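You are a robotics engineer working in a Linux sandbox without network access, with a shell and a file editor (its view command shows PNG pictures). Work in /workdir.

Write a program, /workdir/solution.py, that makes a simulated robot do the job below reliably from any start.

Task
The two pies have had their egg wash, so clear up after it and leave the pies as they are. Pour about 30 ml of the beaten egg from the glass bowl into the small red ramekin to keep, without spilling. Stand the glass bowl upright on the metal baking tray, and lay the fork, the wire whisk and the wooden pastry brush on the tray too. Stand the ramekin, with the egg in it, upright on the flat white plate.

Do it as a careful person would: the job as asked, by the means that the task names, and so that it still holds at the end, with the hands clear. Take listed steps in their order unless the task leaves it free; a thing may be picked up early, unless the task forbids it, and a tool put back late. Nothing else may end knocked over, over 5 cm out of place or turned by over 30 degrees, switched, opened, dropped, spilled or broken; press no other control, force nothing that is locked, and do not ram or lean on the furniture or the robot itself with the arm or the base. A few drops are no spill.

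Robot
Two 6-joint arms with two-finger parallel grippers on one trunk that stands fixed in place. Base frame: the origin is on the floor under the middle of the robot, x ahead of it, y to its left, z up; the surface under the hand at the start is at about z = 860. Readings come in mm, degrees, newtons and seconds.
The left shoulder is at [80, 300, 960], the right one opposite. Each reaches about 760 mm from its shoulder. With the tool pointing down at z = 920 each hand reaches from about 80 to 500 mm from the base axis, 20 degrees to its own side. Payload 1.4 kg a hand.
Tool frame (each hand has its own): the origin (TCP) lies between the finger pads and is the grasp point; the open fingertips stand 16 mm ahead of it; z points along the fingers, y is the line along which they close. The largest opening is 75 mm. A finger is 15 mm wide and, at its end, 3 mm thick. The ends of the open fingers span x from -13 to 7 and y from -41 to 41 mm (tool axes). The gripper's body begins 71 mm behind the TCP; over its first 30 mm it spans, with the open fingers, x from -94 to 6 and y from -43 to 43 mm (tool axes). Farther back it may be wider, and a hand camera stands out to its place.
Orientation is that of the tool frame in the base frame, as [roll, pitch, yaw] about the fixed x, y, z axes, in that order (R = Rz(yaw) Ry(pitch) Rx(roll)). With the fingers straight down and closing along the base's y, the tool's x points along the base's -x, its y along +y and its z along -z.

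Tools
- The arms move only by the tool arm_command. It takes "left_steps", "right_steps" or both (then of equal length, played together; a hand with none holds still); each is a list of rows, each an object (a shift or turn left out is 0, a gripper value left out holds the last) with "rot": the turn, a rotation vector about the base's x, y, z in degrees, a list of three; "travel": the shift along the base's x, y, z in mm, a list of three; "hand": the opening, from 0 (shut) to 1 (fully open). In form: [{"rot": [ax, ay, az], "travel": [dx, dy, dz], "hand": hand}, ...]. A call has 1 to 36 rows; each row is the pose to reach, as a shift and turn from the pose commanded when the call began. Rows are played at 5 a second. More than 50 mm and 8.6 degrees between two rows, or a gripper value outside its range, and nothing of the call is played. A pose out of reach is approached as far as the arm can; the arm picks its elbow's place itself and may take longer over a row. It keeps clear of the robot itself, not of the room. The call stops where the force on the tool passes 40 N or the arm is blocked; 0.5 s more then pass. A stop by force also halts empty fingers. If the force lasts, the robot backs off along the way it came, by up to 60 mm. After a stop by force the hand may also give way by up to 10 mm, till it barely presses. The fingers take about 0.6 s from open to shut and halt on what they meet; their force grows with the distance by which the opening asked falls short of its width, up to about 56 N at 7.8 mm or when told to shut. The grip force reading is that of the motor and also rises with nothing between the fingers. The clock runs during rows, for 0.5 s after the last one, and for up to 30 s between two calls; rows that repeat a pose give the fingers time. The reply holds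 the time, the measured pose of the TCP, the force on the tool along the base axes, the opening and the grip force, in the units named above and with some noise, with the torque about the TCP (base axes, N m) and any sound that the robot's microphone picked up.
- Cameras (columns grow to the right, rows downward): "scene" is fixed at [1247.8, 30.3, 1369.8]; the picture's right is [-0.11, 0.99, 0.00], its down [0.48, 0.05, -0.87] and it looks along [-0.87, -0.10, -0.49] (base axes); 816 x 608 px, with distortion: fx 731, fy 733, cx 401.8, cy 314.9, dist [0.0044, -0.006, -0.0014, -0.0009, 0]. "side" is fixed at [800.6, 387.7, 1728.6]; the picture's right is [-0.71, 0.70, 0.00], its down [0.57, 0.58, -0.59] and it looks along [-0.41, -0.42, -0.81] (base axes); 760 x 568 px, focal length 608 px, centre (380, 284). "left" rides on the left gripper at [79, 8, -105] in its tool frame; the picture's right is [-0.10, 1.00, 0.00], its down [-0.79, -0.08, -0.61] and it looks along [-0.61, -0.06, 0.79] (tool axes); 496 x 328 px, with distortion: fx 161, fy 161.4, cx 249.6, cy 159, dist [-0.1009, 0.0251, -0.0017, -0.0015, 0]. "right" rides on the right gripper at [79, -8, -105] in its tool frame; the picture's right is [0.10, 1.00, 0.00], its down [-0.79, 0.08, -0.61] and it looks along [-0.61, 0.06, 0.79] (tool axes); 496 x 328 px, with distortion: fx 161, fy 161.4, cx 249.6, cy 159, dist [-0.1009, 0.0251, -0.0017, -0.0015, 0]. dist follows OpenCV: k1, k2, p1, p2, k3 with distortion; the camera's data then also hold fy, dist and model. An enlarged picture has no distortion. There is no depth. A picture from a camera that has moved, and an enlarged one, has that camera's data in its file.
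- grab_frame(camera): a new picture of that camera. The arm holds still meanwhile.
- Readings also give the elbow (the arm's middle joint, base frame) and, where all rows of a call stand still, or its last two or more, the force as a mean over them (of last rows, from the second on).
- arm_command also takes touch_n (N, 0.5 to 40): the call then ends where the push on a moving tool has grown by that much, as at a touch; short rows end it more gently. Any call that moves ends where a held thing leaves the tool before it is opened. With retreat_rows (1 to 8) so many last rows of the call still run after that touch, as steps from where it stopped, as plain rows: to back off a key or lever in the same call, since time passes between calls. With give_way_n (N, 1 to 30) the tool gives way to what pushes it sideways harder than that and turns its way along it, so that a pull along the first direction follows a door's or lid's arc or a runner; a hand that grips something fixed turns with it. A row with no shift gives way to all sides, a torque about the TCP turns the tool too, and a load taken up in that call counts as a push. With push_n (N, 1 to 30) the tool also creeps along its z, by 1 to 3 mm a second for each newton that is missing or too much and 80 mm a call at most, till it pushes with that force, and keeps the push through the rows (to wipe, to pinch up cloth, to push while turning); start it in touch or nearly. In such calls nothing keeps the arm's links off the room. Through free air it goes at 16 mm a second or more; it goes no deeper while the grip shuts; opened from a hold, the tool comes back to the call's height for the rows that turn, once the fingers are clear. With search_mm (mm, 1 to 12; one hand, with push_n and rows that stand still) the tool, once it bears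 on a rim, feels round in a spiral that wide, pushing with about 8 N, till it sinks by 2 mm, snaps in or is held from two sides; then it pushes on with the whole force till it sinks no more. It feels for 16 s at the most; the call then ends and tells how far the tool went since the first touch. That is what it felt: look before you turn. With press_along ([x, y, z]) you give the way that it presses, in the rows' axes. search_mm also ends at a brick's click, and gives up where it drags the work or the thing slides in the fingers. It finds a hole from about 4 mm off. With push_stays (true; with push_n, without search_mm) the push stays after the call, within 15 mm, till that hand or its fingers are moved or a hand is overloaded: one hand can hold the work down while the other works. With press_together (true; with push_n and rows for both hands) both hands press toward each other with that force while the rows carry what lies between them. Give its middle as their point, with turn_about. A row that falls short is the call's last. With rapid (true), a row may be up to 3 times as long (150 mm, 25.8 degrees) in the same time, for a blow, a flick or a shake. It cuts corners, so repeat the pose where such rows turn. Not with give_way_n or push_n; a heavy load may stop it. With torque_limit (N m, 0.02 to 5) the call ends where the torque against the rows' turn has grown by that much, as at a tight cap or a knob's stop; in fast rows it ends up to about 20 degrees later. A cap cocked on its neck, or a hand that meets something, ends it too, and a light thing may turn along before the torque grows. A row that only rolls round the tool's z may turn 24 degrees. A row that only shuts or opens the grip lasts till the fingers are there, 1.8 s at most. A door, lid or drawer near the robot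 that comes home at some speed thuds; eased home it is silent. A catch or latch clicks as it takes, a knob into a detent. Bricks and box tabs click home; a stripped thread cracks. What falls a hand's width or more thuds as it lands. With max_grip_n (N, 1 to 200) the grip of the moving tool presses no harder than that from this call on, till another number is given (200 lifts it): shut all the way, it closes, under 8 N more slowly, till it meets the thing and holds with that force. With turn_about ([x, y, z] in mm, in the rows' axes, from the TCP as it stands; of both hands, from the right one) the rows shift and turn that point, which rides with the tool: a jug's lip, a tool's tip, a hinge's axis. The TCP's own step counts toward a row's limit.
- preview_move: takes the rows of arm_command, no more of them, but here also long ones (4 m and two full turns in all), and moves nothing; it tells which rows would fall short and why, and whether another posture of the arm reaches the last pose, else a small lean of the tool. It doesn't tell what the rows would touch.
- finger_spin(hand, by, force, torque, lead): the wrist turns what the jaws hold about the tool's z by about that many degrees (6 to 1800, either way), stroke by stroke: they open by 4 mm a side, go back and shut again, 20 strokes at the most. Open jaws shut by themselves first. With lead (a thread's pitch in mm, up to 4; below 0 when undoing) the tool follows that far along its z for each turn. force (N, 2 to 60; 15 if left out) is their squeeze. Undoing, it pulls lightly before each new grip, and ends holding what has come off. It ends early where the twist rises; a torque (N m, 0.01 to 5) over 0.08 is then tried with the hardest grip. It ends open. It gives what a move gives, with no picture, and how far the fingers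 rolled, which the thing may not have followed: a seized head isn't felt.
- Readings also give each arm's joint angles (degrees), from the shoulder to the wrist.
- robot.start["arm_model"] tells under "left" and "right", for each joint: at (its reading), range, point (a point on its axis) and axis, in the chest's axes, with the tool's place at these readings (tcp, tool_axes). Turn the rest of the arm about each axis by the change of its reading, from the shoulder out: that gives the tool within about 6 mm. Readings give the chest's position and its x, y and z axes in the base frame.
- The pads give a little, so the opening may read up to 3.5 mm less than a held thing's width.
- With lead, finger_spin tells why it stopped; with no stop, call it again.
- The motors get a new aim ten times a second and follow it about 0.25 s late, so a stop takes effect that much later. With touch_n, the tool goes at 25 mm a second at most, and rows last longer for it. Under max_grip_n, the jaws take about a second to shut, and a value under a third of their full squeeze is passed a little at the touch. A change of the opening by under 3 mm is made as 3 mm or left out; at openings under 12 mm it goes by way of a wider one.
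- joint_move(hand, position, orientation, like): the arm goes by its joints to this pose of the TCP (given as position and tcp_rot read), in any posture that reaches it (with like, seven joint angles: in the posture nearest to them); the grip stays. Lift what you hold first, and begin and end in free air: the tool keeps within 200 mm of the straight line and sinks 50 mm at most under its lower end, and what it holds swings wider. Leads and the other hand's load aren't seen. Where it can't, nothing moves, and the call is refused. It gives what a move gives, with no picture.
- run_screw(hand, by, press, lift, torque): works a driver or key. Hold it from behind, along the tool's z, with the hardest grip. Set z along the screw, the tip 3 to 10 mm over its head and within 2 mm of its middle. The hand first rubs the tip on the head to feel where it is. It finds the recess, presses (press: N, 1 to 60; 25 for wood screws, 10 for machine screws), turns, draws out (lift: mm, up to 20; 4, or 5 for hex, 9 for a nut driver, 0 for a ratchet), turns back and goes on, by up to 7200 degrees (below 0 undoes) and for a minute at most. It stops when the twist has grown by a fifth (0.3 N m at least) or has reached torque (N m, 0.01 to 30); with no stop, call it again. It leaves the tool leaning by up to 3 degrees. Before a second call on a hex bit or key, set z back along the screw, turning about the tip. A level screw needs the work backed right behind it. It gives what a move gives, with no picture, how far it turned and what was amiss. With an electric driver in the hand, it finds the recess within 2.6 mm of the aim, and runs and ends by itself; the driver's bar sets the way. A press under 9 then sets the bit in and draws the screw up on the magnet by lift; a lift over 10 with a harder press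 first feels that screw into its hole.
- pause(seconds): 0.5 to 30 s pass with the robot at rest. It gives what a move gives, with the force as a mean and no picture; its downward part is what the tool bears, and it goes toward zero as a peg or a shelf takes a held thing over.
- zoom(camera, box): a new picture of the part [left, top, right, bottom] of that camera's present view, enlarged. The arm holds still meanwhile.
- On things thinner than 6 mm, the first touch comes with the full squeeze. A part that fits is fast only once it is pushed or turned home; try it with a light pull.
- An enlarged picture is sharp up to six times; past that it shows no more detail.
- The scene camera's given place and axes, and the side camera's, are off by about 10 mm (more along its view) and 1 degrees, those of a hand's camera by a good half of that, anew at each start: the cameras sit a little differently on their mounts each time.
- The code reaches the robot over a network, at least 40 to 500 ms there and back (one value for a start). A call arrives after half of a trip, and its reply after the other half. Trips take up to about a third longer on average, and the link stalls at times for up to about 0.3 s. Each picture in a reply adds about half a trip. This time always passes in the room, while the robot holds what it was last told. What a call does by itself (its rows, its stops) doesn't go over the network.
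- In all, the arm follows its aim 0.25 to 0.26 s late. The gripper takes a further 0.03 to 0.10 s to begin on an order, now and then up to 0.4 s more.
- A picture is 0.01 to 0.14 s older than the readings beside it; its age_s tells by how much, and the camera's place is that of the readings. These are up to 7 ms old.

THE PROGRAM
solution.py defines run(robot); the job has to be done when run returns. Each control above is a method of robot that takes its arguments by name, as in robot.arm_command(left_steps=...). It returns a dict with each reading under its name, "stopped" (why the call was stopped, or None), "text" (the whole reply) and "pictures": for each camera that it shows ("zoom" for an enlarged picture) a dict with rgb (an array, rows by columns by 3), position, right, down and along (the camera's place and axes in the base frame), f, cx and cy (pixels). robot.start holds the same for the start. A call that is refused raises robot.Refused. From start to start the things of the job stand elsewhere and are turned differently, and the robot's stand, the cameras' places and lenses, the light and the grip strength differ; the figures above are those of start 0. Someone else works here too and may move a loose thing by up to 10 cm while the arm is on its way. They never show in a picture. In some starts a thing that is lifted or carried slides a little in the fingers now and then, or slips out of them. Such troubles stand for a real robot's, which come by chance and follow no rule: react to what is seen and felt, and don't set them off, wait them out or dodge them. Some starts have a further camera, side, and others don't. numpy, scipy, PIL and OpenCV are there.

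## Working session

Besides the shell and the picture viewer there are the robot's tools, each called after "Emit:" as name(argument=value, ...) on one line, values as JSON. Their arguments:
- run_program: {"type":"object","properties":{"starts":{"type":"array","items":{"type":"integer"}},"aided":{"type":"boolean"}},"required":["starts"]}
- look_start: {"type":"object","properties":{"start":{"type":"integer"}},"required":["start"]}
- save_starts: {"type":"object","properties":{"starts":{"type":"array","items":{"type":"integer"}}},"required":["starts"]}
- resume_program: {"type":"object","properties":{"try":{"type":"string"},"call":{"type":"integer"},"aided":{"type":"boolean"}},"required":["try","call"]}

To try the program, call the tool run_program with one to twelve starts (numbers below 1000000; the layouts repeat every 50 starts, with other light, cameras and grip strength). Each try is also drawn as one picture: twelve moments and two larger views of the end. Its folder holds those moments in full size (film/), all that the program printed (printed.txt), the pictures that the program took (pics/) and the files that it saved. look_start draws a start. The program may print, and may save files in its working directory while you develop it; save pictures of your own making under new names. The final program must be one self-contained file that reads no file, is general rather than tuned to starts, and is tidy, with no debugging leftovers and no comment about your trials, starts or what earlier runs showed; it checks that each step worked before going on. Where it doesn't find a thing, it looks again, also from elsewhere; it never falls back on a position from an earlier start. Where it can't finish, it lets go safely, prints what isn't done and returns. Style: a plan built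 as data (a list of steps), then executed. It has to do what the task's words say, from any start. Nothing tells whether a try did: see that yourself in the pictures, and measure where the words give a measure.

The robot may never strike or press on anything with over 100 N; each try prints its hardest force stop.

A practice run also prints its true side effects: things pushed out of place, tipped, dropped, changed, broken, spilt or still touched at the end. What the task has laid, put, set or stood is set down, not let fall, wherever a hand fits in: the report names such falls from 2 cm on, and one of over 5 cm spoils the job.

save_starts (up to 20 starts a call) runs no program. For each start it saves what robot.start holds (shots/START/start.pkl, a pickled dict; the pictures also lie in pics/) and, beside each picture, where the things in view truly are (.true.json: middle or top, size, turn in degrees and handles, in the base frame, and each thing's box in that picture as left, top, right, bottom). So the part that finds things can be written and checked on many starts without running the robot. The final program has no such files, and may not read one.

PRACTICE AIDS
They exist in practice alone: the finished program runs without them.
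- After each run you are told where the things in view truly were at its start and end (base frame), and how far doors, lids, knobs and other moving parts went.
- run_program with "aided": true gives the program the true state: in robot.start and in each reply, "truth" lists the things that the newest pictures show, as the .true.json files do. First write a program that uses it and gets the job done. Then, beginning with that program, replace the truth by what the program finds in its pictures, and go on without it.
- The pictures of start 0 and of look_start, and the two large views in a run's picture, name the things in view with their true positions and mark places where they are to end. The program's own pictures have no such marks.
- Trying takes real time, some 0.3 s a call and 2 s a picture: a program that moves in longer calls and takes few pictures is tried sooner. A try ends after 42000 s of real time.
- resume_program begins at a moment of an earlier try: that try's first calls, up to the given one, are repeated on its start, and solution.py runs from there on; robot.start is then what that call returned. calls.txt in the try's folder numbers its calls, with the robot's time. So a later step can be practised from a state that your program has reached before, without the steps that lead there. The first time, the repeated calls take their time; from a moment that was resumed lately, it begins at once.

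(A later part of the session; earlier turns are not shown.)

```bash
cd /workdir && wc -l src/* && cat dev/build.sh && cat src/p1_base.py src/p2_arm.py
```

```text
  326 src/p1_base.py
  182 src/p2_arm.py
  158 src/p3_calib.py
  225 src/p4_find.py
  270 src/p5_kitchen.py
  177 src/p6_plan.py
  224 src/p7_steps.py
 1562 total
#!/usr/bin/env bash
cd /workdir/src; python3 - <<'P'
import glob
open('/workdir/dev/sol.py','w').write('\n\n'.join(open(f).read() for f in sorted(glob.glob('p[0-9]*.py'))))
P
"""Clear up after an egg wash.

Pours 30 ml of egg from the glass bowl into the ramekin, puts bowl, fork, whisk and brush on the
baking tray and stands the ramekin on the plate. Lengths are in mm, angles in degrees, and poses
are 4 x 4 matrices in the base frame.
"""
import copy
import itertools
from dataclasses import dataclass

import cv2
import numpy as np
from scipy import ndimage, optimize
from scipy.spatial.transform import Rotation

TABLE_Z = 860.0
UP = np.array([0.0, 0.0, 1.0])


class Failure(Exception):
    """A step did not work."""


class Stopped(Failure):
    """A move ended short."""


# ---------------------------------------------------------------------------------------------
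# Poses
# ---------------------------------------------------------------------------------------------

def shift(x=0.0, y=0.0, z=0.0):
    x, y, z = np.broadcast_arrays(x, y, z)
    T = np.tile(np.eye(4), x.shape + (1, 1))
    T[..., 0, 3], T[..., 1, 3], T[..., 2, 3] = x, y, z
    return T


def turn(axis, degrees):
    a = np.radians(degrees)
    i, j = {"x": (1, 2), "y": (2, 0), "z": (0, 1)}[axis]
    T = np.tile(np.eye(4), np.shape(a) + (1, 1))
    T[..., i, i] = T[..., j, j] = np.cos(a)
    T[..., j, i], T[..., i, j] = np.sin(a), -np.sin(a)
    return T


def twist(six):
    """The pose of a shift (first three values) and a rotation vector (last three)."""
    six = np.array(six, float)
    T = shift(six[..., 0], six[..., 1], six[..., 2])
    T[..., :3, :3] = Rotation.from_rotvec(six[..., 3:], degrees=True).as_matrix()
    return T


def inverse(T):
    return np.linalg.inv(T)


def place(T):
    return T[..., :3, 3]


def apply(T, points):
    points = np.asarray(points, float)
    if points.ndim == 1:
        return T[..., :3, :3] @ points + place(T)
    return points @ np.swapaxes(T[..., :3, :3], -1, -2) + place(T)[..., None, :]


def difference(A, B):
    """The shift and the rotation vector, in base axes, that lead from pose A to pose B."""
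    rotation = Rotation.from_matrix(B[:3, :3] @ A[:3, :3].T)
    return np.r_[place(B) - place(A), rotation.as_rotvec(degrees=True)]


def nudged(T, six):
    """Pose T after a shift and a turn about its own origin, both in base axes."""
    moved = twist(six)
    moved[..., :3, :3] = moved[..., :3, :3] @ T[:3, :3]
    moved[..., :3, 3] += place(T)
    return moved


def straight(A, B, stride, swing):
    """Poses on the straight way from A to B, at most stride mm and swing degrees apart."""
    six = difference(A, B)
    count = int(np.ceil(max(length(six[:3]) / stride, length(six[3:]) / swing, 1)))
    return list(nudged(A, np.outer(np.arange(1, count + 1) / count, six)))


def length(v):
    return np.linalg.norm(v, axis=-1)


def unit(v):
    return v / np.maximum(length(v), 1e-9)[..., None]


def heading(v):
    return np.degrees(np.arctan2(v[..., 1], v[..., 0]))


def lean(T):
    """How far the z axis of a pose is from the vertical."""
    return np.degrees(np.arccos(np.clip(T[..., 2, 2], -1, 1)))


def ring(radius, z, count=72):
    a = np.arange(count) * 2 * np.pi / count
    return np.c_[radius * np.cos(a), radius * np.sin(a), np.full(count, z)]


def some(points, count):
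    return np.random.default_rng(0).permutation(points)[:count]


def combinations(*values):
    """Flat arrays that together run through every combination of the given values."""
    return [a.ravel().astype(float) for a in np.meshgrid(*values, indexing="ij")]


# ---------------------------------------------------------------------------------------------
# Pictures
# ---------------------------------------------------------------------------------------------

class View:
    """A picture with its lens and the pose of its camera."""

    def __init__(self, picture):
        self.rgb = np.ascontiguousarray(picture["rgb"])
        self.size = np.array(self.rgb.shape[1::-1])
        self.focal = np.array([picture["f"], picture.get("fy", picture["f"])], float)
        self.centre = np.array([picture["cx"], picture["cy"]], float)
        self.dist = np.array(picture.get("dist", np.zeros(5)), float)
        axes = np.array([picture["right"], picture["down"], picture["along"]]).T
        self.pose = shift(*picture["position"])
        self.pose[:3, :3] = Rotation.from_matrix(axes).as_matrix()
        self.clear = np.ones(self.rgb.shape[:2], np.uint8)

    def at(self, pose):
        moved = copy.copy(self)
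        moved.pose = pose
        return moved

    def project(self, points):
        local = (np.asarray(points, float) - place(self.pose)) @ self.pose[:3, :3]
        depth = np.maximum(local[..., 2], 1e-3)
        x, y = np.clip(local[..., 0] / depth, -20, 20), np.clip(local[..., 1] / depth, -20, 20)
        if self.dist.any():
            k1, k2, p1, p2, k3 = self.dist
            r2 = np.minimum(x * x + y * y, 5)
            gain = 1 + r2 * (k1 + r2 * (k2 + r2 * k3))
            x, y = (x * gain + 2 * p1 * x * y + p2 * (r2 + 2 * x * x),
                    y * gain + 2 * p2 * x * y + p1 * (r2 + 2 * y * y))
        return np.stack([x, y], -1) * self.focal + self.centre

    def local_rays(self, pixels):
        flat = ((np.asarray(pixels, float) - self.centre) / self.focal).reshape(-1, 1, 2)
        flat = cv2.undistortPointsIter(flat, np.eye(3), self.dist, None, None, (3, 30, 1e-8))
        return unit(np.c_[flat[:, 0], np.ones(len(flat))])

    def on_level(self, pixels, z):
        """Where the rays of the pixels meet the level plane at height z."""
        rays = self.local_rays(pixels) @ self.pose[:3, :3].T
        return place(self.pose) + rays * ((z - self.pose[2, 3]) / np.minimum(rays[:, 2], -1e-3))[:, None]

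    def sample(self, image, pixels):
        """Values of an image of this view's size at the pixels, 0 outside of it."""
        flat = np.clip(pixels, -9, 9999).astype(np.float32).reshape(-1, 2)
        padded = np.pad(flat, ((0, 1024 - len(flat) % 1024), (0, 0))).reshape(-1, 1024, 2)
        values = cv2.remap(image, padded, None, cv2.INTER_LINEAR)
        values = values.reshape((-1,) + image.shape[2:])[:len(flat)]
        return values.reshape(pixels.shape[:-1] + image.shape[2:])

    def shows(self, pixels):
        inside = ((pixels >= 1) & (pixels <= self.size - 2)).all(-1)
        return inside & (self.sample(self.clear, pixels) > 0)

    def hide(self, points):
        """Mark what lies behind the convex body of these points as not seen."""
        ahead = (points - place(self.pose)) @ self.pose[:3, 2] > 5
        if ahead.sum() > 2:
            outline = cv2.convexHull(np.round(self.project(points[ahead])).astype(np.int32))
            cv2.fillConvexPoly(self.clear, outline, 0)

    def without(self, points, margin):
        """A copy in which all within the margin of the points counts as not seen."""
        view = copy.copy(self)
        view.clear = self.clear.copy()
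        depths = (points - place(self.pose)) @ self.pose[:3, 2]
        for pixel, depth in zip(self.project(points[depths > 20]), depths[depths > 20]):
            cv2.circle(view.clear, np.round(pixel).astype(int), int(margin * self.focal[0] / depth) + 1, 0, -1)
        return view

    def log_grey(self):
        return np.log(self.rgb.astype(np.float32).mean(2) + 8)


class Grid:
    """A level raster over the counter: rows run along x, columns along y."""

    def __init__(self, low, high, step):
        self.low, self.step = np.array(low, float), step
        axes = [np.arange(low[i], high[i], step) for i in (0, 1)]
        self.xy = np.stack(np.meshgrid(*axes, indexing="ij"), -1)

    def points(self, z):
        return np.dstack([self.xy, np.full(self.xy.shape[:2], z)])

    def position(self, cell):
        return self.low + np.asarray(cell) * self.step


def blur(image, sigma):
    return cv2.GaussianBlur(np.asarray(image, np.float32), (0, 0), sigma)


def overhead(views, low, high, step=0.6):
    """Join views taken from one place into the view of a camera there that looks straight down."""
    eye, points = place(views[0].pose), Grid(low, high, step).points(TABLE_Z)
    total, weights = 0.0, 0.0
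    for view in views:
        pixels = view.project(points)
        inset = cv2.distanceTransform(np.pad(view.clear[2:-2, 2:-2], 2), cv2.DIST_L2, 3)
        weight = view.sample(np.minimum(inset, 40) ** 2, pixels)[..., None]
        total, weights = total + weight * view.sample(blur(view.rgb, 0.4), pixels), weights + weight
    row, column = (eye[:2] - low) / step
    joined = View({"rgb": total / np.maximum(weights, 1e-6), "f": (eye[2] - TABLE_Z) / step, "cx": column, "cy": row,
                   "position": eye, "right": [0, 1, 0], "down": [1, 0, 0], "along": -UP})
    joined.clear = cv2.erode((weights > 0.5).astype(np.uint8), np.ones((9, 9), np.uint8))
    return joined


# ---------------------------------------------------------------------------------------------
# Arms
# ---------------------------------------------------------------------------------------------

SHOULDER_OFFSET, UPPER_ARM, FOREARM, FOREARM_RISE, WRIST_LINK = 20.0, 264.0, 245.0, 60.0, 74.0
WRIST_TO_TOOL = shift(166.3, 0, -43.9) @ turn("y", 90)
FINGERS_DOWN = turn("y", 180)
FULL_OPENING = 75.0
FINGER_LEAD = 16.0

# A calibration holds joint offsets, the sag of joints 2 to 5 per N m, and the misplacement of the
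# arm's base and of its camera.
OFFSETS, SAG, BASE, MOUNT = slice(0, 6), slice(6, 10), slice(10, 16), slice(16, 22)
USUAL_CALIBRATION = np.r_[0, -0.5, 0, 2, 0, 0, 0.07, 0.15, 0.3, 0.7, 8, 0, 0, 0, -0.6, 0, [0] * 6]
CALIBRATION_SPREAD = np.r_[1, 1, 1, 2, 2, 2, 0.06, 0.1, 0.3, 0.4, 9, 9, 7, 0.6, 0.6, 0.6, [6] * 3, [0.5] * 3]


class Linkage:
    """The kinematics of one arm."""

    def __init__(self, model, chest):
        moving = length(np.array(model["axis"], float)) > 0.5
        self.limits = np.array(model["range"], float)[moving]
        self.sense = np.sign(model["axis"][0][2])
        self.base = np.array([*model["point"][0][:2], model["point"][1][2]]) + np.round(chest, -1)

    def frames(self, q):
        """Poses of the six links and of the tool at the joint angles q."""
        steps = [shift(*self.base) @ turn("z", self.sense * q[..., 0]),
                 shift(SHOULDER_OFFSET) @ turn("y", q[..., 1]),
                 shift(z=UPPER_ARM) @ turn("y", q[..., 2] - 90),
                 shift(FOREARM, 0, FOREARM_RISE) @ turn("y", q[..., 3]),
                 shift(WRIST_LINK) @ turn("z", self.sense * (90 - q[..., 4])),
                 turn("x", self.sense * q[..., 5]), WRIST_TO_TOOL]
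        frames = steps[:1]
        for step in steps[1:]:
            frames.append(frames[-1] @ step)
        return frames

    def tool(self, q):
        return self.frames(q)[-1]

    def angles(self, T):
        """Joint angles for tool poses, and how many degrees they keep from the nearest limit."""
        wrist = T @ inverse(WRIST_TO_TOOL)
        swing = heading(place(wrist) - self.base)
        local = turn("z", -swing) @ shift(*-self.base) @ wrist
        pitch = np.arctan2(-local[..., 2, 0], local[..., 0, 0])
        yaw = np.degrees(np.arcsin(np.clip(local[..., 1, 0], -1, 1)))
        roll = np.degrees(np.arctan2(-local[..., 1, 2], local[..., 1, 1]))
        out = local[..., 0, 3] - SHOULDER_OFFSET - WRIST_LINK * np.cos(pitch)
        high = local[..., 2, 3] + WRIST_LINK * np.sin(pitch)
        forearm = np.hypot(FOREARM, FOREARM_RISE)
        cosine = (out ** 2 + high ** 2 - UPPER_ARM ** 2 - forearm ** 2) / (2 * UPPER_ARM * forearm)
        bend = np.arccos(np.clip(cosine, -1, 1))
        shoulder = np.degrees(np.arctan2(out, high)
                              - np.arctan2(forearm * np.sin(bend), UPPER_ARM + forearm * np.cos(bend)))
        elbow = np.degrees(bend + np.arctan2(FOREARM_RISE, FOREARM))
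        q = np.stack([self.sense * swing, shoulder, elbow, np.degrees(pitch) - shoulder - elbow + 90,
                      90 - self.sense * yaw, self.sense * roll], -1)
        spare = np.minimum(q - self.limits[:, 0], self.limits[:, 1] - q).min(-1)
        return q, np.minimum(spare, np.where(cosine < 1, np.degrees(bend) / 2 - 4, -4 - 50 * (cosine - 1)))

    def weight_torques(self, q):
        """Roughly what the arm's own weight puts on joints 2 to 5, in N m."""
        f = self.frames(q)
        masses = [(1.5, (place(f[1]) + place(f[2])) / 2), (1.0, (place(f[2]) + place(f[3])) / 2),
                  (0.45, apply(f[4], [0, 0, 40])), (1.1, apply(f[4], [58, 0, 0]))]
        axes = [f[1][..., :3, 1]] * 3 + [-self.sense * f[4][..., :3, 2]]
        levers = [sum(kg * (at - place(f[j + 1])) for kg, at in masses[j:]) for j in range(4)]
        return np.stack([9.81e-3 * (m[..., 0] * a[..., 1] - m[..., 1] * a[..., 0])
                         for m, a in zip(levers, axes)], -1)

    def joint_errors(self, q, calibration):
        errors = np.zeros(q.shape) + calibration[OFFSETS]
        errors[..., 1:5] += calibration[SAG] * self.weight_torques(q)
        return errors

    def base_error(self, calibration):
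        return shift(*self.base) @ twist(calibration[BASE]) @ shift(*-self.base)

    def true_tool(self, q, calibration):
        """Where the tool truly is while the motors read q."""
        return self.base_error(calibration) @ self.tool(q + self.joint_errors(q, calibration))

    def motor_angles(self, T, calibration):
        """The motor angles that truly bring the tool to T, and their room to the limits."""
        q, spare = self.angles(inverse(self.base_error(calibration)) @ T)
        q = q - self.joint_errors(q - calibration[OFFSETS], calibration)
        stretch = (q[..., 2] - np.degrees(np.arctan2(FOREARM_RISE, FOREARM))) / 2 - 4
        room = np.minimum(np.minimum(q - self.limits[:, 0], self.limits[:, 1] - q).min(-1), stretch)
        return q, np.minimum(room, spare + 3)
def finger_points(opening, side):
    """Corners of one finger in the tool frame."""
    corners = np.array([[6, 0, 16], [6, 3, 16], [-3, 0, 14], [-14, 0, 2], [-38, 0, -37], [-62, 0, -70],
                        [6, 0, -70], [6, 25, -49], [6, 26, -70], [-62, 26, -70], [6, 8, -11]], float)
    return (corners + [0, opening / 2, 0]) * [1, side, 1]


PALM_POINTS = np.array(combinations([-94, 9], [-64, 64], [-66, -99])).T

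# Degrees by which each motor trails its aim through friction, and gives way for each N m of load.
JOINT_FRICTION = np.array([0.27, 0.5, 0.45, 0.35, 0.27, 0.3])
JOINT_GIVE = np.array([0.72, 0.72, 0.72, 5.7, 5.7, 5.7])


class Arm:
    """One arm with its gripper and camera. Poses are true poses unless called aims or readings."""

    def __init__(self, robot, name):
        self.robot, self.name = robot, name
        self.linkage = Linkage(robot.start["arm_model"][name], robot.start["chest position"])
        self.side = np.sign(self.linkage.base[1])
        self.calibration = USUAL_CALIBRATION.copy()
        self.read(robot.start)
        self.stay()
        self.weight, self.weight_at = 0.0, np.zeros(3)
        self.lens = View(robot.start["pictures"][name])
        self.mount = inverse(self.reading) @ self.lens.pose

    def read(self, reply):
        self.reading = shift(*reply[self.name + "_position"])
        self.reading[:3, :3] = Rotation.from_euler("xyz", reply[self.name + "_tcp_rot"], degrees=True).as_matrix()
        self.angles = self.linkage.angles(self.reading)[0]
        self.opening = reply[self.name + "_opening"]

    def stay(self):
        """Take the present posture as the wanted one."""
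        self.aim, self.wanted, self.lead = self.reading, self.angles, np.zeros(6)

    @property
    def pose(self):
        return self.linkage.true_tool(self.angles, self.calibration)

    @property
    def goal(self):
        """The pose that the arm was last sent to."""
        return self.linkage.true_tool(self.wanted, self.calibration)

    def joints(self):
        """Points along the arm from its shoulder to its gripper."""
        return [place(frame) for frame in self.linkage.frames(self.angles)[1:5]] + [apply(self.pose, [-44, 0, -110])]

    def room(self, poses):
        """Degrees left to the nearest joint limit at the poses; below zero they are out of reach."""
        return self.linkage.motor_angles(np.asarray(poses), self.calibration)[1]

    def facing(self, x, y, z, pitch, roll=0.0, tilt=0.0):
        """Tool poses that lean away from the arm's base by pitch."""
        swing = np.degrees(np.arctan2(y - self.linkage.base[1], x - self.linkage.base[0]))
        return (shift(x, y, z) @ turn("z", swing) @ turn("y", -pitch) @ turn("z", roll) @ turn("x", tilt)
                @ FINGERS_DOWN)

    def aim_for(self, angles):
        """Want these motor angles next. Returns the aim that makes up for friction and load."""
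        self.lead = np.where(angles == self.wanted, self.lead,
                             np.clip(self.lead + 2 * (angles - self.wanted), -JOINT_FRICTION, JOINT_FRICTION))
        self.wanted = angles
        heights = apply(self.linkage.tool(angles + np.degrees(1e-3) * np.eye(7, 6)), self.weight_at)[:, 2]
        return self.linkage.tool(angles + self.lead + JOINT_GIVE * self.weight * (heights[:6] - heights[6]))

    def play(self, aims, opening=None):
        """Send the motors through the aims."""
        aims = [aim for pair in zip([self.aim, *aims], aims) for aim in straight(*pair, 49, 8.4)]
        grip = {} if opening is None else {"hand": float(np.clip(opening / FULL_OPENING, 0, 1))}
        for first in range(0, len(aims), 36):
            part = aims[first:first + 36]
            steps = [difference(self.aim, aim) for aim in part]
            rows = [{"travel": step[:3].tolist(), "rot": step[3:].tolist(), **grip} for step in steps]
            reply = self.robot.arm_command(**{self.name + "_steps": rows})
            self.read(reply)
            self.aim = part[-1]
            if reply["stopped"] or "out of reach" in reply["text"]:
                self.stay()
                raise Stopped(f"the {self.name} hand was stopped on its way")

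    def follow(self, poses, speed=30.0, spin=6.5, opening=None):
        """Glide along closely spaced poses, easing in and out; speed and spin are per row."""
        way = np.vstack([self.wanted, self.linkage.motor_angles(np.array(poses), self.calibration)[0]])
        legs = [difference(*pair) for pair in zip([self.goal, *poses], poses)]
        marks = np.cumsum([0] + [max(length(leg[:3]) / speed, length(leg[3:]) / spin, 1e-6) for leg in legs])
        count = int(np.ceil(marks[-1])) + (3 if marks[-1] > 1 else 1)
        pace = np.minimum(1, np.minimum(np.arange(count) + 1, count - np.arange(count)) / 4)
        rows = [np.interp(np.cumsum(pace) / pace.sum() * marks[-1], marks, joint) for joint in way.T]
        self.play([self.aim_for(angles) for angles in np.transpose(rows)], opening)

    def line(self, goal, speed=30.0, spin=6.5, opening=None):
        self.follow(straight(self.goal, goal, 15, 5), speed, spin, opening)

    def joint_way(self, start, goal):
        """Poses between two poses when all joints turn evenly."""
        ends = self.linkage.motor_angles(np.array([start, goal]), self.calibration)[0]
        count = int(max(np.abs(ends[1] - ends[0]).max() / 3, length(place(goal) - place(start)) / 10)) + 2
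        return list(self.linkage.true_tool(np.linspace(*ends, count)[1:], self.calibration))

    def settle(self, tolerance=1.5, tries=3):
        """Aim further off by what the joints are still held back."""
        for _ in range(tries):
            miss, short = difference(self.pose, self.goal), self.wanted - self.angles
            if length(miss[:3]) < tolerance and length(miss[3:]) < 1:
                return
            unstuck = np.clip(self.lead + short, np.minimum(self.lead, -JOINT_FRICTION),
                              np.maximum(self.lead, JOINT_FRICTION))
            self.lead = np.clip(unstuck + 0.8 * short, -1.5, 1.5)
            self.play([self.aim_for(self.wanted)] * 2)

    def grip(self, opening):
        self.play([self.aim] * 3, opening)

    def rest(self, seconds):
        self.read(self.robot.pause(seconds=seconds))

    def camera_mount(self, calibration=None):
        error = (self.calibration if calibration is None else calibration)[MOUNT]
        return nudged(self.mount, error)

    def camera(self, tool):
        """The hand camera as it would stand with the tool at this pose."""
        return self.lens.at(tool @ self.camera_mount())

    def look(self, points=None):
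        """A picture of the hand camera, enlarged to the given points if there are any."""
        view = take_picture(self.robot, self.name, self.camera(self.pose), points)
        view.angles = self.linkage.angles(view.pose @ inverse(self.mount))[0]
        self.locate(view)
        return view

    def locate(self, view, play=0.0):
        self.mask(view, self.linkage.true_tool(view.angles + play, self.calibration))

    def mask(self, view, tool):
        """Put a view where the camera is at this tool pose, and mark what the gripper hides in it."""
        view.pose, view.clear = tool @ self.camera_mount(), np.ones_like(view.clear)
        for part in (finger_points(self.opening, -1), finger_points(self.opening, 1), PALM_POINTS):
            view.hide(apply(tool, part))
        rim = int(view.focal[0] / 80) * 2 + 1
        view.clear = cv2.erode(view.clear, np.ones((rim, rim), np.uint8))
        return view

    def sight(self, tools, points):
        """For each tool pose, which points the camera would show, and the lines from them to it."""
        eye = self.mask(copy.copy(self.lens), shift())
        return eye.shows(eye.project(apply(inverse(tools), points))), place(tools @ eye.pose)[:, None] - points


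def take_picture(robot, camera, lens, points):
    if points is None:
        return View(robot.grab_frame(camera=camera)["pictures"][camera])
    pixels = np.clip(lens.project(points), 0, lens.size)
    low, high = pixels.min(0), pixels.max(0)
    half = lens.size / 2 * np.clip(((high - low) / lens.size).max(), 1 / 6, 1)
    middle = np.clip((low + high) / 2, half, lens.size - half)
    box = [int(round(value)) for value in (*(middle - half), *(middle + half))]
    return View(robot.zoom(camera=camera, box=box)["pictures"]["zoom"])


class SceneCamera:
    """The fixed camera."""

    def __init__(self, robot, arms):
        self.robot, self.arms = robot, arms
        self.lens = View(robot.start["pictures"]["scene"])
        self.given_pose = self.lens.pose

    def look(self, points=None):
        view = take_picture(self.robot, "scene", self.lens, points).at(self.lens.pose)
        cube = np.array(combinations(*[[-1, 1]] * 3)).T
        for arm in self.arms:
            for part in (finger_points(arm.opening, -1), finger_points(arm.opening, 1), PALM_POINTS):
                view.hide((apply(arm.pose, part)[:, None] + 3 * cube).reshape(-1, 3))
            chain = arm.joints()
            for link in zip(chain, chain[1:]):
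                view.hide((np.array(link)[:, None] + 36 * cube).reshape(-1, 3))
        return view
```

```bash
cd /workdir && cat src/p3_calib.py
```

```text
# ---------------------------------------------------------------------------------------------
# Calibration: the specks on the counter tie all cameras and both arms to one frame
# ---------------------------------------------------------------------------------------------

def finger_outline():
    """Pairs of points just inside and just outside the outline of the open fingers."""
    inside, outside = [], []
    for side in (-1, 1):
        edges = [([6, 39.8, 15], [6, 45.3, -11], [0, 1, 0]), ([6, 45.3, -11], [6, 61.3, -48], [0, 1, 0]),
                 ([3, 37.5, 15], [-13, 37.5, 3], [0, -1, 0]), ([-13, 37.5, 3], [-33, 37.5, -30], [0, -1, 0]),
                 ([5.5, 38.5, 16], [5.5, 39.5, 16], [0.8, 0, 0.6])]
        for start, end, outward in edges:
            points = np.linspace(start, end, 10)
            inside.append((points - 0.9 * np.array(outward)) * [1, side, 1])
            outside.append((points + 0.9 * np.array(outward)) * [1, side, 1])
    return np.vstack(inside), np.vstack(outside)


def find_fingertips(arm, views):
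    """The point between the fingertips in the camera's frame, from pictures with open fingers.

    The fingers are the one dark thing that stands still while the background changes."""
    mean = np.mean([view.log_grey() for view in views], 0)
    camera = arm.lens.at(arm.mount)
    inside, outside = finger_outline()
    best = np.zeros(3)
    for step, count, sigma in ((2.0, 11, 1.5), (0.5, 6, 0.6), (0.15, 4, 0.5)):
        shifts = best + np.array(combinations(*[step * np.arange(-count, count + 1)] * 3)).T
        dark, light = (camera.sample(blur(mean, sigma), camera.project(points - shifts[:, None]))
                       for points in (inside, outside))
        best = shifts[(light - dark).mean(1).argmax()]
    return apply(inverse(arm.mount), [5, 0, FINGER_LEAD] - best)


def counter_texture(view, grid):
    """The counter's fine texture as seen from above, and the size of a pixel on it."""
    points = grid.points(TABLE_Z)
    pixels = view.project(points)
    offset = points - place(view.pose)
    grain = length(offset) * np.maximum(offset @ view.pose[:3, 2], 1) / (view.pose[2, 3] - TABLE_Z) / view.focal[0]
    colour = view.sample(blur(view.rgb, 1.5), pixels) + 12
    plain = (colour.min(-1) > 0.72 * colour.max(-1)).astype(np.uint8)
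    usable = view.shows(pixels) & (grain < 4.5) & (cv2.erode(plain, np.ones((3, 3), np.uint8)) > 0)
    grey = view.sample(blur(view.log_grey(), 0.3 + view.focal[0] * grid.step / 3000), pixels) * usable
    fine, coarse = (blur(grey, sigma) / np.maximum(blur(usable, sigma), 1e-3) for sigma in (1, 4))
    return (fine - coarse) * usable, np.where(blur(usable, 4) > 0.85, grain, np.inf)


def peak_of(scores):
    """Place (to a fraction of a cell), height and lead over the runner-up of the highest score."""
    i, j = np.unravel_index(scores.argmax(), scores.shape)
    if min(i, j) == 0 or i == len(scores) - 1 or j == scores.shape[1] - 1:
        return np.array([i, j], float), 0.0, 0.0
    rest = scores.copy()
    rest[max(i - 3, 0):i + 4, max(j - 3, 0):j + 4] = 0
    fractions = [(a - c) / min(2 * (a - 2 * b + c), -1e-9)
                 for a, b, c in (scores[i - 1:i + 2, j], scores[i, j - 1:j + 2])]
    return np.add((i, j), fractions), scores[i, j], scores[i, j] - rest.max()


def match_specks(views, sources, targets, step, reach):
    """Find patches of the source views again in the target views.

    Returns for each match the two views' indices and the two rays in their cameras' frames."""
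    grid = Grid((200, -600), (900, 600), step)
    textures, grains = zip(*(counter_texture(view, grid) for view in views))
    finest = np.min([grains[i] for i in sources], 0)
    half, edge = 10, 10 + int(reach / step)
    padded = [np.pad(texture, edge) for texture in textures]
    pairs, cells = [], []
    for a in sources:
        eligible = (np.isfinite(grains[a]) & (grains[a] <= 1.15 * finest)).astype(np.uint8)
        corners = cv2.goodFeaturesToTrack(np.tanh(textures[a] * 5), 60, 0.03, 8, mask=eligible, blockSize=9)
        for j, i in [] if corners is None else corners[:, 0].astype(int):
            patch = padded[a][i + edge - half:i + edge + half + 1, j + edge - half:j + edge + half + 1]
            for b in (b for b in targets if b != a and np.isfinite(grains[b][i, j])):
                window = padded[b][i:i + 2 * edge + 1, j:j + 2 * edge + 1]
                cell, height, lead = peak_of(cv2.matchTemplate(window, patch, cv2.TM_CCOEFF_NORMED))
                if height > 0.7 and lead > 0.08:
                    pairs.append((a, b))
                    cells.append(((i, j), cell + (i, j) - edge + half))
    pairs = np.reshape(pairs, (-1, 2)).astype(int)
    spots = np.dstack([grid.position(np.reshape(cells, (-1, 2, 2))), np.full(pairs.shape, TABLE_Z)])
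    rays = np.zeros(spots.shape)
    for index in np.unique(pairs):
        rays[pairs == index] = views[index].local_rays(views[index].project(spots[pairs == index]))
    return pairs, rays


class Survey:
    """Bundle adjustment of both arms' calibrations and the scene camera's pose."""

    PLAY = np.array([0.1, 0.1, 0.1, 0.22, 0.22, 0.22])

    def __init__(self, arms, hand_views, scene, scene_views):
        self.arms, self.hand_views, self.scene = arms, hand_views, scene
        self.views = [view for views in hand_views for view in views] + scene_views
        self.hand_count = len(self.views) - len(scene_views)
        self.fingertips = [find_fingertips(arm, views) for arm, views in zip(arms, hand_views)]
        self.splits = np.cumsum([len(USUAL_CALIBRATION) + 6 * len(views) for views in hand_views])
        self.unknowns = np.zeros(self.splits[-1] + 6)

    def unpack(self, unknowns):
        """Each arm's calibration and the play of its joints in each picture; the scene camera's pose."""
        *blocks, scene = np.split(unknowns, self.splits)
        count = len(USUAL_CALIBRATION)
        arms = [(USUAL_CALIBRATION + block[:count] * CALIBRATION_SPREAD, block[count:].reshape(-1, 6) * self.PLAY)
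                for block in blocks]
        return arms, nudged(self.scene.given_pose, scene * [14, 14, 14, 1, 1, 1])

    def misfits(self, unknowns, pairs, rays):
        """How far matched specks fall apart on the counter, and the fingertips from where they show."""
        arms, scene_pose = self.unpack(unknowns)
        poses, tips = [], []
        for arm, views, seen, (calibration, play) in zip(self.arms, self.hand_views, self.fingertips, arms):
            mount = arm.camera_mount(calibration)
            poses.extend(arm.linkage.true_tool(np.array([view.angles for view in views]) + play, calibration) @ mount)
            tips.extend(apply(mount, seen) - [5, 0, FINGER_LEAD])
        poses = np.array(poses + [scene_pose] * (len(self.views) - self.hand_count))[pairs]
        along = np.einsum("mkij,mkj->mki", poses[..., :3, :3], rays)
        spots = poses[..., :2, 3] + along[..., :2] * (TABLE_Z - poses[..., 2:3, 3]) / along[..., 2:]
        return spots[:, 0] - spots[:, 1], np.array(tips)

    def adjust(self, pairs, rays, tolerances):
        """Reweighted Gauss-Newton steps that trust ever closer matches. Returns which ones agree."""
        for tolerance in tolerances:
            gaps = length(self.misfits(self.unknowns, pairs, rays)[0])
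            weights = 1 / (1 + (gaps / tolerance) ** 2) / max(tolerance, 1)

            def residuals(unknowns):
                specks, tips = self.misfits(unknowns, pairs, rays)
                return np.r_[(specks * weights[:, None]).ravel(), tips / 0.5, unknowns]

            now = residuals(self.unknowns)
            slopes = np.array([residuals(self.unknowns + 1e-4 * step) - now
                               for step in np.eye(len(self.unknowns))]) / 1e-4
            self.unknowns -= np.linalg.solve(slopes @ slopes.T, slopes @ now)
        arms, self.scene.lens.pose = self.unpack(self.unknowns)
        for arm, views, (calibration, plays) in zip(self.arms, self.hand_views, arms):
            arm.calibration = calibration
            for view, play in zip(views, plays):
                arm.locate(view, play)
        for view in self.views[self.hand_count:]:
            view.pose = self.scene.lens.pose
        return length(self.misfits(self.unknowns, pairs, rays)[0]) < 1.5

    def solve(self):
        """Calibrate. Returns for each picture how many of its specks agree with other pictures."""
        hands, everything = range(self.hand_count), range(len(self.views))
        self.adjust(np.zeros((0, 2), int), np.zeros((0, 2, 3)), [1])
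        self.adjust(*match_specks(self.views, hands, hands, 2.2, 55), [30, 15, 8, 4, 2])
        near = match_specks(self.views, hands, hands, 1.6, 14)
        far = match_specks(self.views, hands, everything[self.hand_count:], 2.2, 130)
        self.adjust(*near, [5, 2, 1])
        self.adjust(*(np.concatenate(both) for both in zip(near, far)), [60, 30, 15, 8, 4, 2, 1])
        pairs, rays = match_specks(self.views, hands, everything, 1.25, 8)
        agree = self.adjust(pairs, rays, [2, 1, 0.7, 0.7])
        return np.bincount(pairs[agree].ravel(), minlength=len(self.views))
```

```bash
cd /workdir && cat src/p4_find.py
```

```text
# ---------------------------------------------------------------------------------------------
# The things and how they are found in pictures
# ---------------------------------------------------------------------------------------------

def resampled(corners, step):
    """Evenly spaced points on the line through the corners."""
    corners = np.array(corners, float)
    marks = np.r_[0, np.cumsum(length(np.diff(corners, axis=0)))]
    along = np.linspace(0, marks[-1], max(int(round(marks[-1] / step)), 1) + 1)
    return np.array([np.interp(along, marks, column) for column in corners.T]).T


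def arc(radius, z, start=0, end=360):
    a = np.radians(np.linspace(start, end, (end - start) // 8 + 1))
    return np.c_[radius * np.cos(a), radius * np.sin(a), np.full(len(a), z)]


def both_sides(corners, step=7):
    line = resampled([(*corner, 0)[:3] for corner in corners], step)
    return [line, line * [1, -1, 1]]


def tube(line, radius):
    """Both outlines of a tube round the line: a fourth column tells how far beside it each lies."""
    return [np.c_[line, np.full(len(line), side)] for side in (radius, -radius)]


def revolved(profile):
    """Points on the surface that a profile of (radius, z) sweeps about the z axis."""
    return np.vstack([ring(radius, z, int(radius * 1.6) + 4) for radius, z in resampled(profile, 4)])


def spindle(profile):
    """Points on the surface that a profile of (x, radius) sweeps about the x axis."""
    return revolved(np.fliplr(profile))[:, ::-1]


def rounded_frame(half_x, half_y, radius, z, step):
    corners = [arc(radius, z, 90 * k, 90 * k + 90) + [sx * (half_x - radius), sy * (half_y - radius), 0]
               for k, (sx, sy) in enumerate([(1, 1), (-1, 1), (-1, -1), (1, -1)])]
    return resampled(np.vstack(corners + [corners[0][:1]]), step)


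@dataclass(eq=False)
class Shape:
    """What a thing looks like, in its own frame."""

    name: str
    outline: list       # lines that show as edges, with the camera toward +x (round about z) or +z
    colours: dict       # points that show each colour
    body: np.ndarray    # points all over its surface
    round_about: str    # its axis of symmetry, if it has one
    rest: np.ndarray    # its pose when it lies at the origin of a level surface
    enough: float       # the match that counts as having found it

    def __post_init__(self):
        lines = [np.pad(line, ((0, 0), (0, 4 - line.shape[1]))) for line in self.outline]
        self.edges = np.vstack([np.stack([line[:-1], line[1:]], 1) for line in lines])
        self.radius = length(self.body[:, :2]).max()
        self.search_step = 5 if self.radius < 170 else 10

    def lying(self, x, y, yaw, z=TABLE_Z):
        return shift(x, y, z) @ turn("z", yaw) @ self.rest

    def apart(self, pose, other):
        """How far the thing moves at most between two poses, spins about its axis aside."""
        marks = np.outer([-1, 1], [self.radius * (self.round_about != "z"), 0, 0])
        return length(apply(pose, marks) - apply(other, marks)).max()

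    def toward(self, poses, eye):
        """The poses spun about the axis of symmetry so that the outline faces the eye."""
        local = np.einsum("...ji,...j->...i", poses[..., :3, :3], eye - place(poses))
        if self.round_about == "z":
            return poses @ turn("z", heading(local))
        if self.round_about == "x":
            return poses @ turn("x", heading(local[..., 1:]) - 90)
        return poses

    def edge_ends(self, facing, eye, every=1):
        """Both ends of each piece of the outline, for poses that face the eye."""
        edges = self.edges[::every]
        starts, ends = apply(facing, edges[:, 0, :3]), apply(facing, edges[:, 1, :3])
        aside = unit(np.cross(ends - starts, eye - starts)) * edges[:, 0, 3:] if edges[..., 3].any() else 0
        return starts + aside, ends + aside


BOWL_OUTSIDE = [(0, 0), (25, 0), (32, 5), (38, 10), (46, 20), (51, 30), (54, 40), (59, 53)]
RAMEKIN_WALL = [(0, 0), (42.5, 0), (43.5, 36), (45, 43), (43, 46), (40, 43)]
FORK_SIDE = [(-85, 1, 3), (-80, 7, 3), (-60, 8.2, 5), (-40, 6.7, 7.5), (-26, 5.3, 9), (0, 3.7, 11.5),
             (20, 3.3, 10.5), (28, 5, 8), (35, 10, 4.5), (43, 11.7, 2)]
FORK_TINES = [[(45, y, 2), (62, y, 2.4), (84, y - 0.2, 7.5)] for y in (3.2, 9.6)]
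WHISK_HANDLE = [(-134, 0), (-134, 10.5), (-26, 10.5), (-19, 8)]
WHISK_WIRES = [(-19, 5), (0, 6.8), (20, 10), (40, 15.5), (60, 21), (80, 25.5), (100, 27), (115, 25), (130, 18.5),
               (139, 9), (142, 0)]
BRUSH_SIDE = [(-92, 0), (-92, 3), (-89, 6.2), (-70, 7), (-40, 6.7), (0, 6.3), (15, 7), (30, 9.5), (50, 10), (56, 9),
              (90, 10)]
PIN_SIDE = [(-180, 0), (-176, 14), (-162, 21), (162, 21), (176, 14), (180, 0)]
TRAY_FLOOR = np.array([177.0, 117.0, 4.0])
PLATE_TOP = [(0, 9), (48, 9), (75, 13), (99, 19.5)]

BOWL = Shape("glass bowl", tube(arc(57, 52.3), 2.2), {"yellow": np.vstack([ring(26, 13, 14), ring(12, 13, 4)])},
             revolved(BOWL_OUTSIDE), "z", shift(), 0.35)
RAMEKIN = Shape("ramekin", [tube(arc(43, 43.4), 2.6)[0][5:-5], arc(42.5, 46, -72, 72), arc(42.6, 0.5, -72, 72),
                            *both_sides([(4, 42.9, 4), (4, 43.6, 34)])],
                {"red": np.vstack([arc(43, z, -60, 60)[::3] for z in (15, 35)])},
                revolved(RAMEKIN_WALL), "z", shift(), 0.4)
PLATE = Shape("plate", [arc(99.3, 19.5)], {"light": ring(85, 16, 12)}, revolved(PLATE_TOP), "z", shift(), 0.5)
TRAY = Shape("baking tray", [rounded_frame(195, 135, 22, 16.5, 16)], {},
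             np.vstack([rounded_frame(195 - inset, 135 - inset, 22 - inset, z, 3)
                        for inset, z in ((0, 18), (4, 18), (8, 16), (12, 9))]), "", shift(), 0.4)
FORK = Shape("fork", [line for part in (FORK_SIDE, *FORK_TINES) for line in both_sides(part)], {},
             np.vstack([line for part in (FORK_SIDE, *FORK_TINES) for line in both_sides(part, 3)]), "", shift(), 0.64)
WHISK = Shape("whisk", [*both_sides(WHISK_HANDLE[:2], 3), *both_sides(WHISK_HANDLE[1:], 8),
                        *both_sides([(-19, 0), (-19, 8)], 4), *both_sides(WHISK_WIRES[:8], 12),
                        *both_sides(WHISK_WIRES[7:], 6)], {},
              spindle(WHISK_HANDLE + WHISK_WIRES), "x", shift(z=19.6) @ turn("y", -3.9), 0.52)
BRUSH = Shape("pastry brush", both_sides(BRUSH_SIDE), {"yellow": resampled([(-86, 0, 0), (84, 0, 0)], 16)},
              spindle(BRUSH_SIDE), "x", shift(z=8.6) @ turn("y", -1.1), 0.5)
ROLLING_PIN = Shape("rolling pin", both_sides(PIN_SIDE, 12), {"yellow": resampled([(-170, 0, 0), (170, 0, 0)], 30)},
                    spindle(PIN_SIDE), "x", shift(z=21), 0.3)
UTENSILS = (FORK, WHISK, BRUSH)


def colour_map(view, colour):
    """How much each pixel has the colour, from 0 to 1."""
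    red, green, blue = np.moveaxis(np.log(blur(view.rgb, 0.7) + 10), -1, 0)
    if colour == "light":
        return np.clip((blue - 4.4) / 0.5, 0, 1)
    redness = np.clip((red - green - 0.4) / 0.3, 0, 1)
    if colour == "red":
        return redness
    glare = red > np.log(245)
    return np.maximum(np.clip((red - blue - 0.2) / 0.25, 0, 1) * (1 - redness), 0.6 * glare).astype(np.float32)


def edge_map(view, sigma):
    """The direction of edges as a vector at twice its angle, about 1 long on an edge of any contrast."""
    image = np.sqrt(blur(view.rgb, sigma) + 10)
    image -= 0.8 * blur(image, 2.5 * sigma)
    gx, gy = (cv2.Sobel(image, -1, *order, scale=sigma / 8) for order in ((1, 0), (0, 1)))
    doubled = np.dstack([(gy * gy - gx * gx).mean(2), -2 * (gx * gy).mean(2)])
    window = np.ones((2 * int(2.5 * sigma + 0.5) + 1,) * 2, np.uint8)
    return doubled / (cv2.dilate(length(doubled), window) + 0.05 ** 2)[..., None]


class Matcher:
    """Tells how well poses of a shape match some views, forgiving errors of about the tolerance."""

    def __init__(self, shape, views, near, tolerance, every=1):
        self.shape, self.views, self.every = shape, views, every
        self.maps = []
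        for view in views:
            scale = view.focal[0] / length(near - place(view.pose))
            sigma, spread = max(0.7, 0.3 * scale), tolerance * scale
            edges = blur(edge_map(view, sigma), spread) * float(np.hypot(1, 1.2 * spread / sigma))
            edges /= np.maximum(length(edges), 1)[..., None]
            self.maps.append((edges, [blur(colour_map(view, colour), spread) for colour in shape.colours]))

    def __call__(self, poses):
        return np.concatenate([self.match(poses[first:first + 2000]) for first in range(0, len(poses), 2000)])

    def match(self, poses):
        total, seen, covered = 0.0, 1e-6, False
        for view, (edges, colours) in zip(self.views, self.maps):
            facing = self.shape.toward(poses, place(view.pose))
            starts, ends = map(view.project, self.shape.edge_ends(facing, place(view.pose), self.every))
            middle, (dx, dy) = (starts + ends) / 2, np.moveaxis(ends - starts, -1, 0)
            found, shown = view.sample(edges, middle), view.shows(middle)
            agree = (found[..., 0] * (dx * dx - dy * dy) + found[..., 1] * 2 * dx * dy) / (dx * dx + dy * dy + 1e-6)
            total, seen, covered = total + (agree * shown).sum(1), seen + shown.sum(1), covered | shown
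            for points, image in zip(self.shape.colours.values(), colours):
                pixels = view.project(apply(facing, points[::self.every]))
                shown = view.shows(pixels)
                total, seen = total + ((3 * view.sample(image, pixels) - 2) * shown).sum(1), seen + shown.sum(1)
        return total / seen * np.sqrt(covered.mean(1))

    def merit(self, poses):
        """The match, lowered where it holds far along the thing's length, as on any long straight edge."""
        beside = [self(poses @ shift(way * self.shape.radius)) for way in (-1, 1)]
        return self(poses) - np.maximum(np.max(beside, 0) - 0.25, 0)


def distinct(shape, poses, scores, count, gap):
    """Indices of the best poses that lie at least the gap apart."""
    marks = apply(poses, [0 if shape.round_about == "z" else shape.radius / 2, 0, 0])
    marks, left, chosen = np.hstack([marks, place(poses)]), np.argsort(-scores), []
    while len(left) and len(chosen) < count:
        chosen.append(left[0])
        left = left[length(marks[left] - marks[left[0]]) > gap]
    return chosen


def sliding(shape, lift=False):
    """Small moves, each of about a millimetre, of a thing that lies on something."""
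    moves = np.diag([1, 1, 1, 0, 0, 70 / shape.radius])
    return moves[[0, 1] + [2] * lift + [5] * (shape.round_about != "z")]


def refine(shape, views, poses, moves, tolerances):
    """Let poses climb to their best match by the given moves. Returns them and their matches."""
    mixes = np.array(combinations(*[[0, -1, 1]] * len(moves))).T
    steps = mixes[np.abs(mixes).sum(1) <= 3] @ moves
    for tolerance in tolerances:
        matcher = Matcher(shape, views, place(poses).mean(0), tolerance)
        for stride in np.array([1.5, 1, 1, 0.5, 0.25]) * tolerance:
            tried = np.array([nudged(pose, stride * steps) for pose in poses])
            scores = matcher(tried.reshape(-1, 4, 4)).reshape(len(poses), -1)
            poses = tried[np.arange(len(poses)), scores.argmax(1)]
    return poses, matcher.merit(poses)


def search(shape, views, spots, hunches=()):
    """The likeliest poses of a thing that lies on one of the spots, best first, with their merits."""
    yaws = [0] if shape.round_about == "z" else np.arange(0, 360, 120 * shape.search_step / shape.radius)
    rough = Matcher(shape, views, spots.mean(0), 0.6 * shape.search_step, every=min(len(shape.edges) // 14, len(yaws)))
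    flat = shift(*spots.T)
    scores = np.array([rough(flat @ turn("z", yaw) @ shape.rest) for yaw in yaws])
    turned, spot = np.unravel_index(np.argsort(-scores, axis=None)[:2000 + scores.size // 60], scores.shape)
    poses = flat[spot] @ turn("z", np.take(yaws, turned)) @ shape.rest
    scores = Matcher(shape, views, spots.mean(0), 0.4 * shape.search_step).merit(poses)
    for count, tolerance in ((len(poses) // 100 + 10, 1.5), (12, 0.7)):
        poses = np.array([*poses[distinct(shape, poses, scores, count, 9)], *hunches])
        poses, scores = refine(shape, views, poses, sliding(shape), [tolerance])
    best = distinct(shape, poses, scores, 3, 20)
    return poses[best], scores[best]
```

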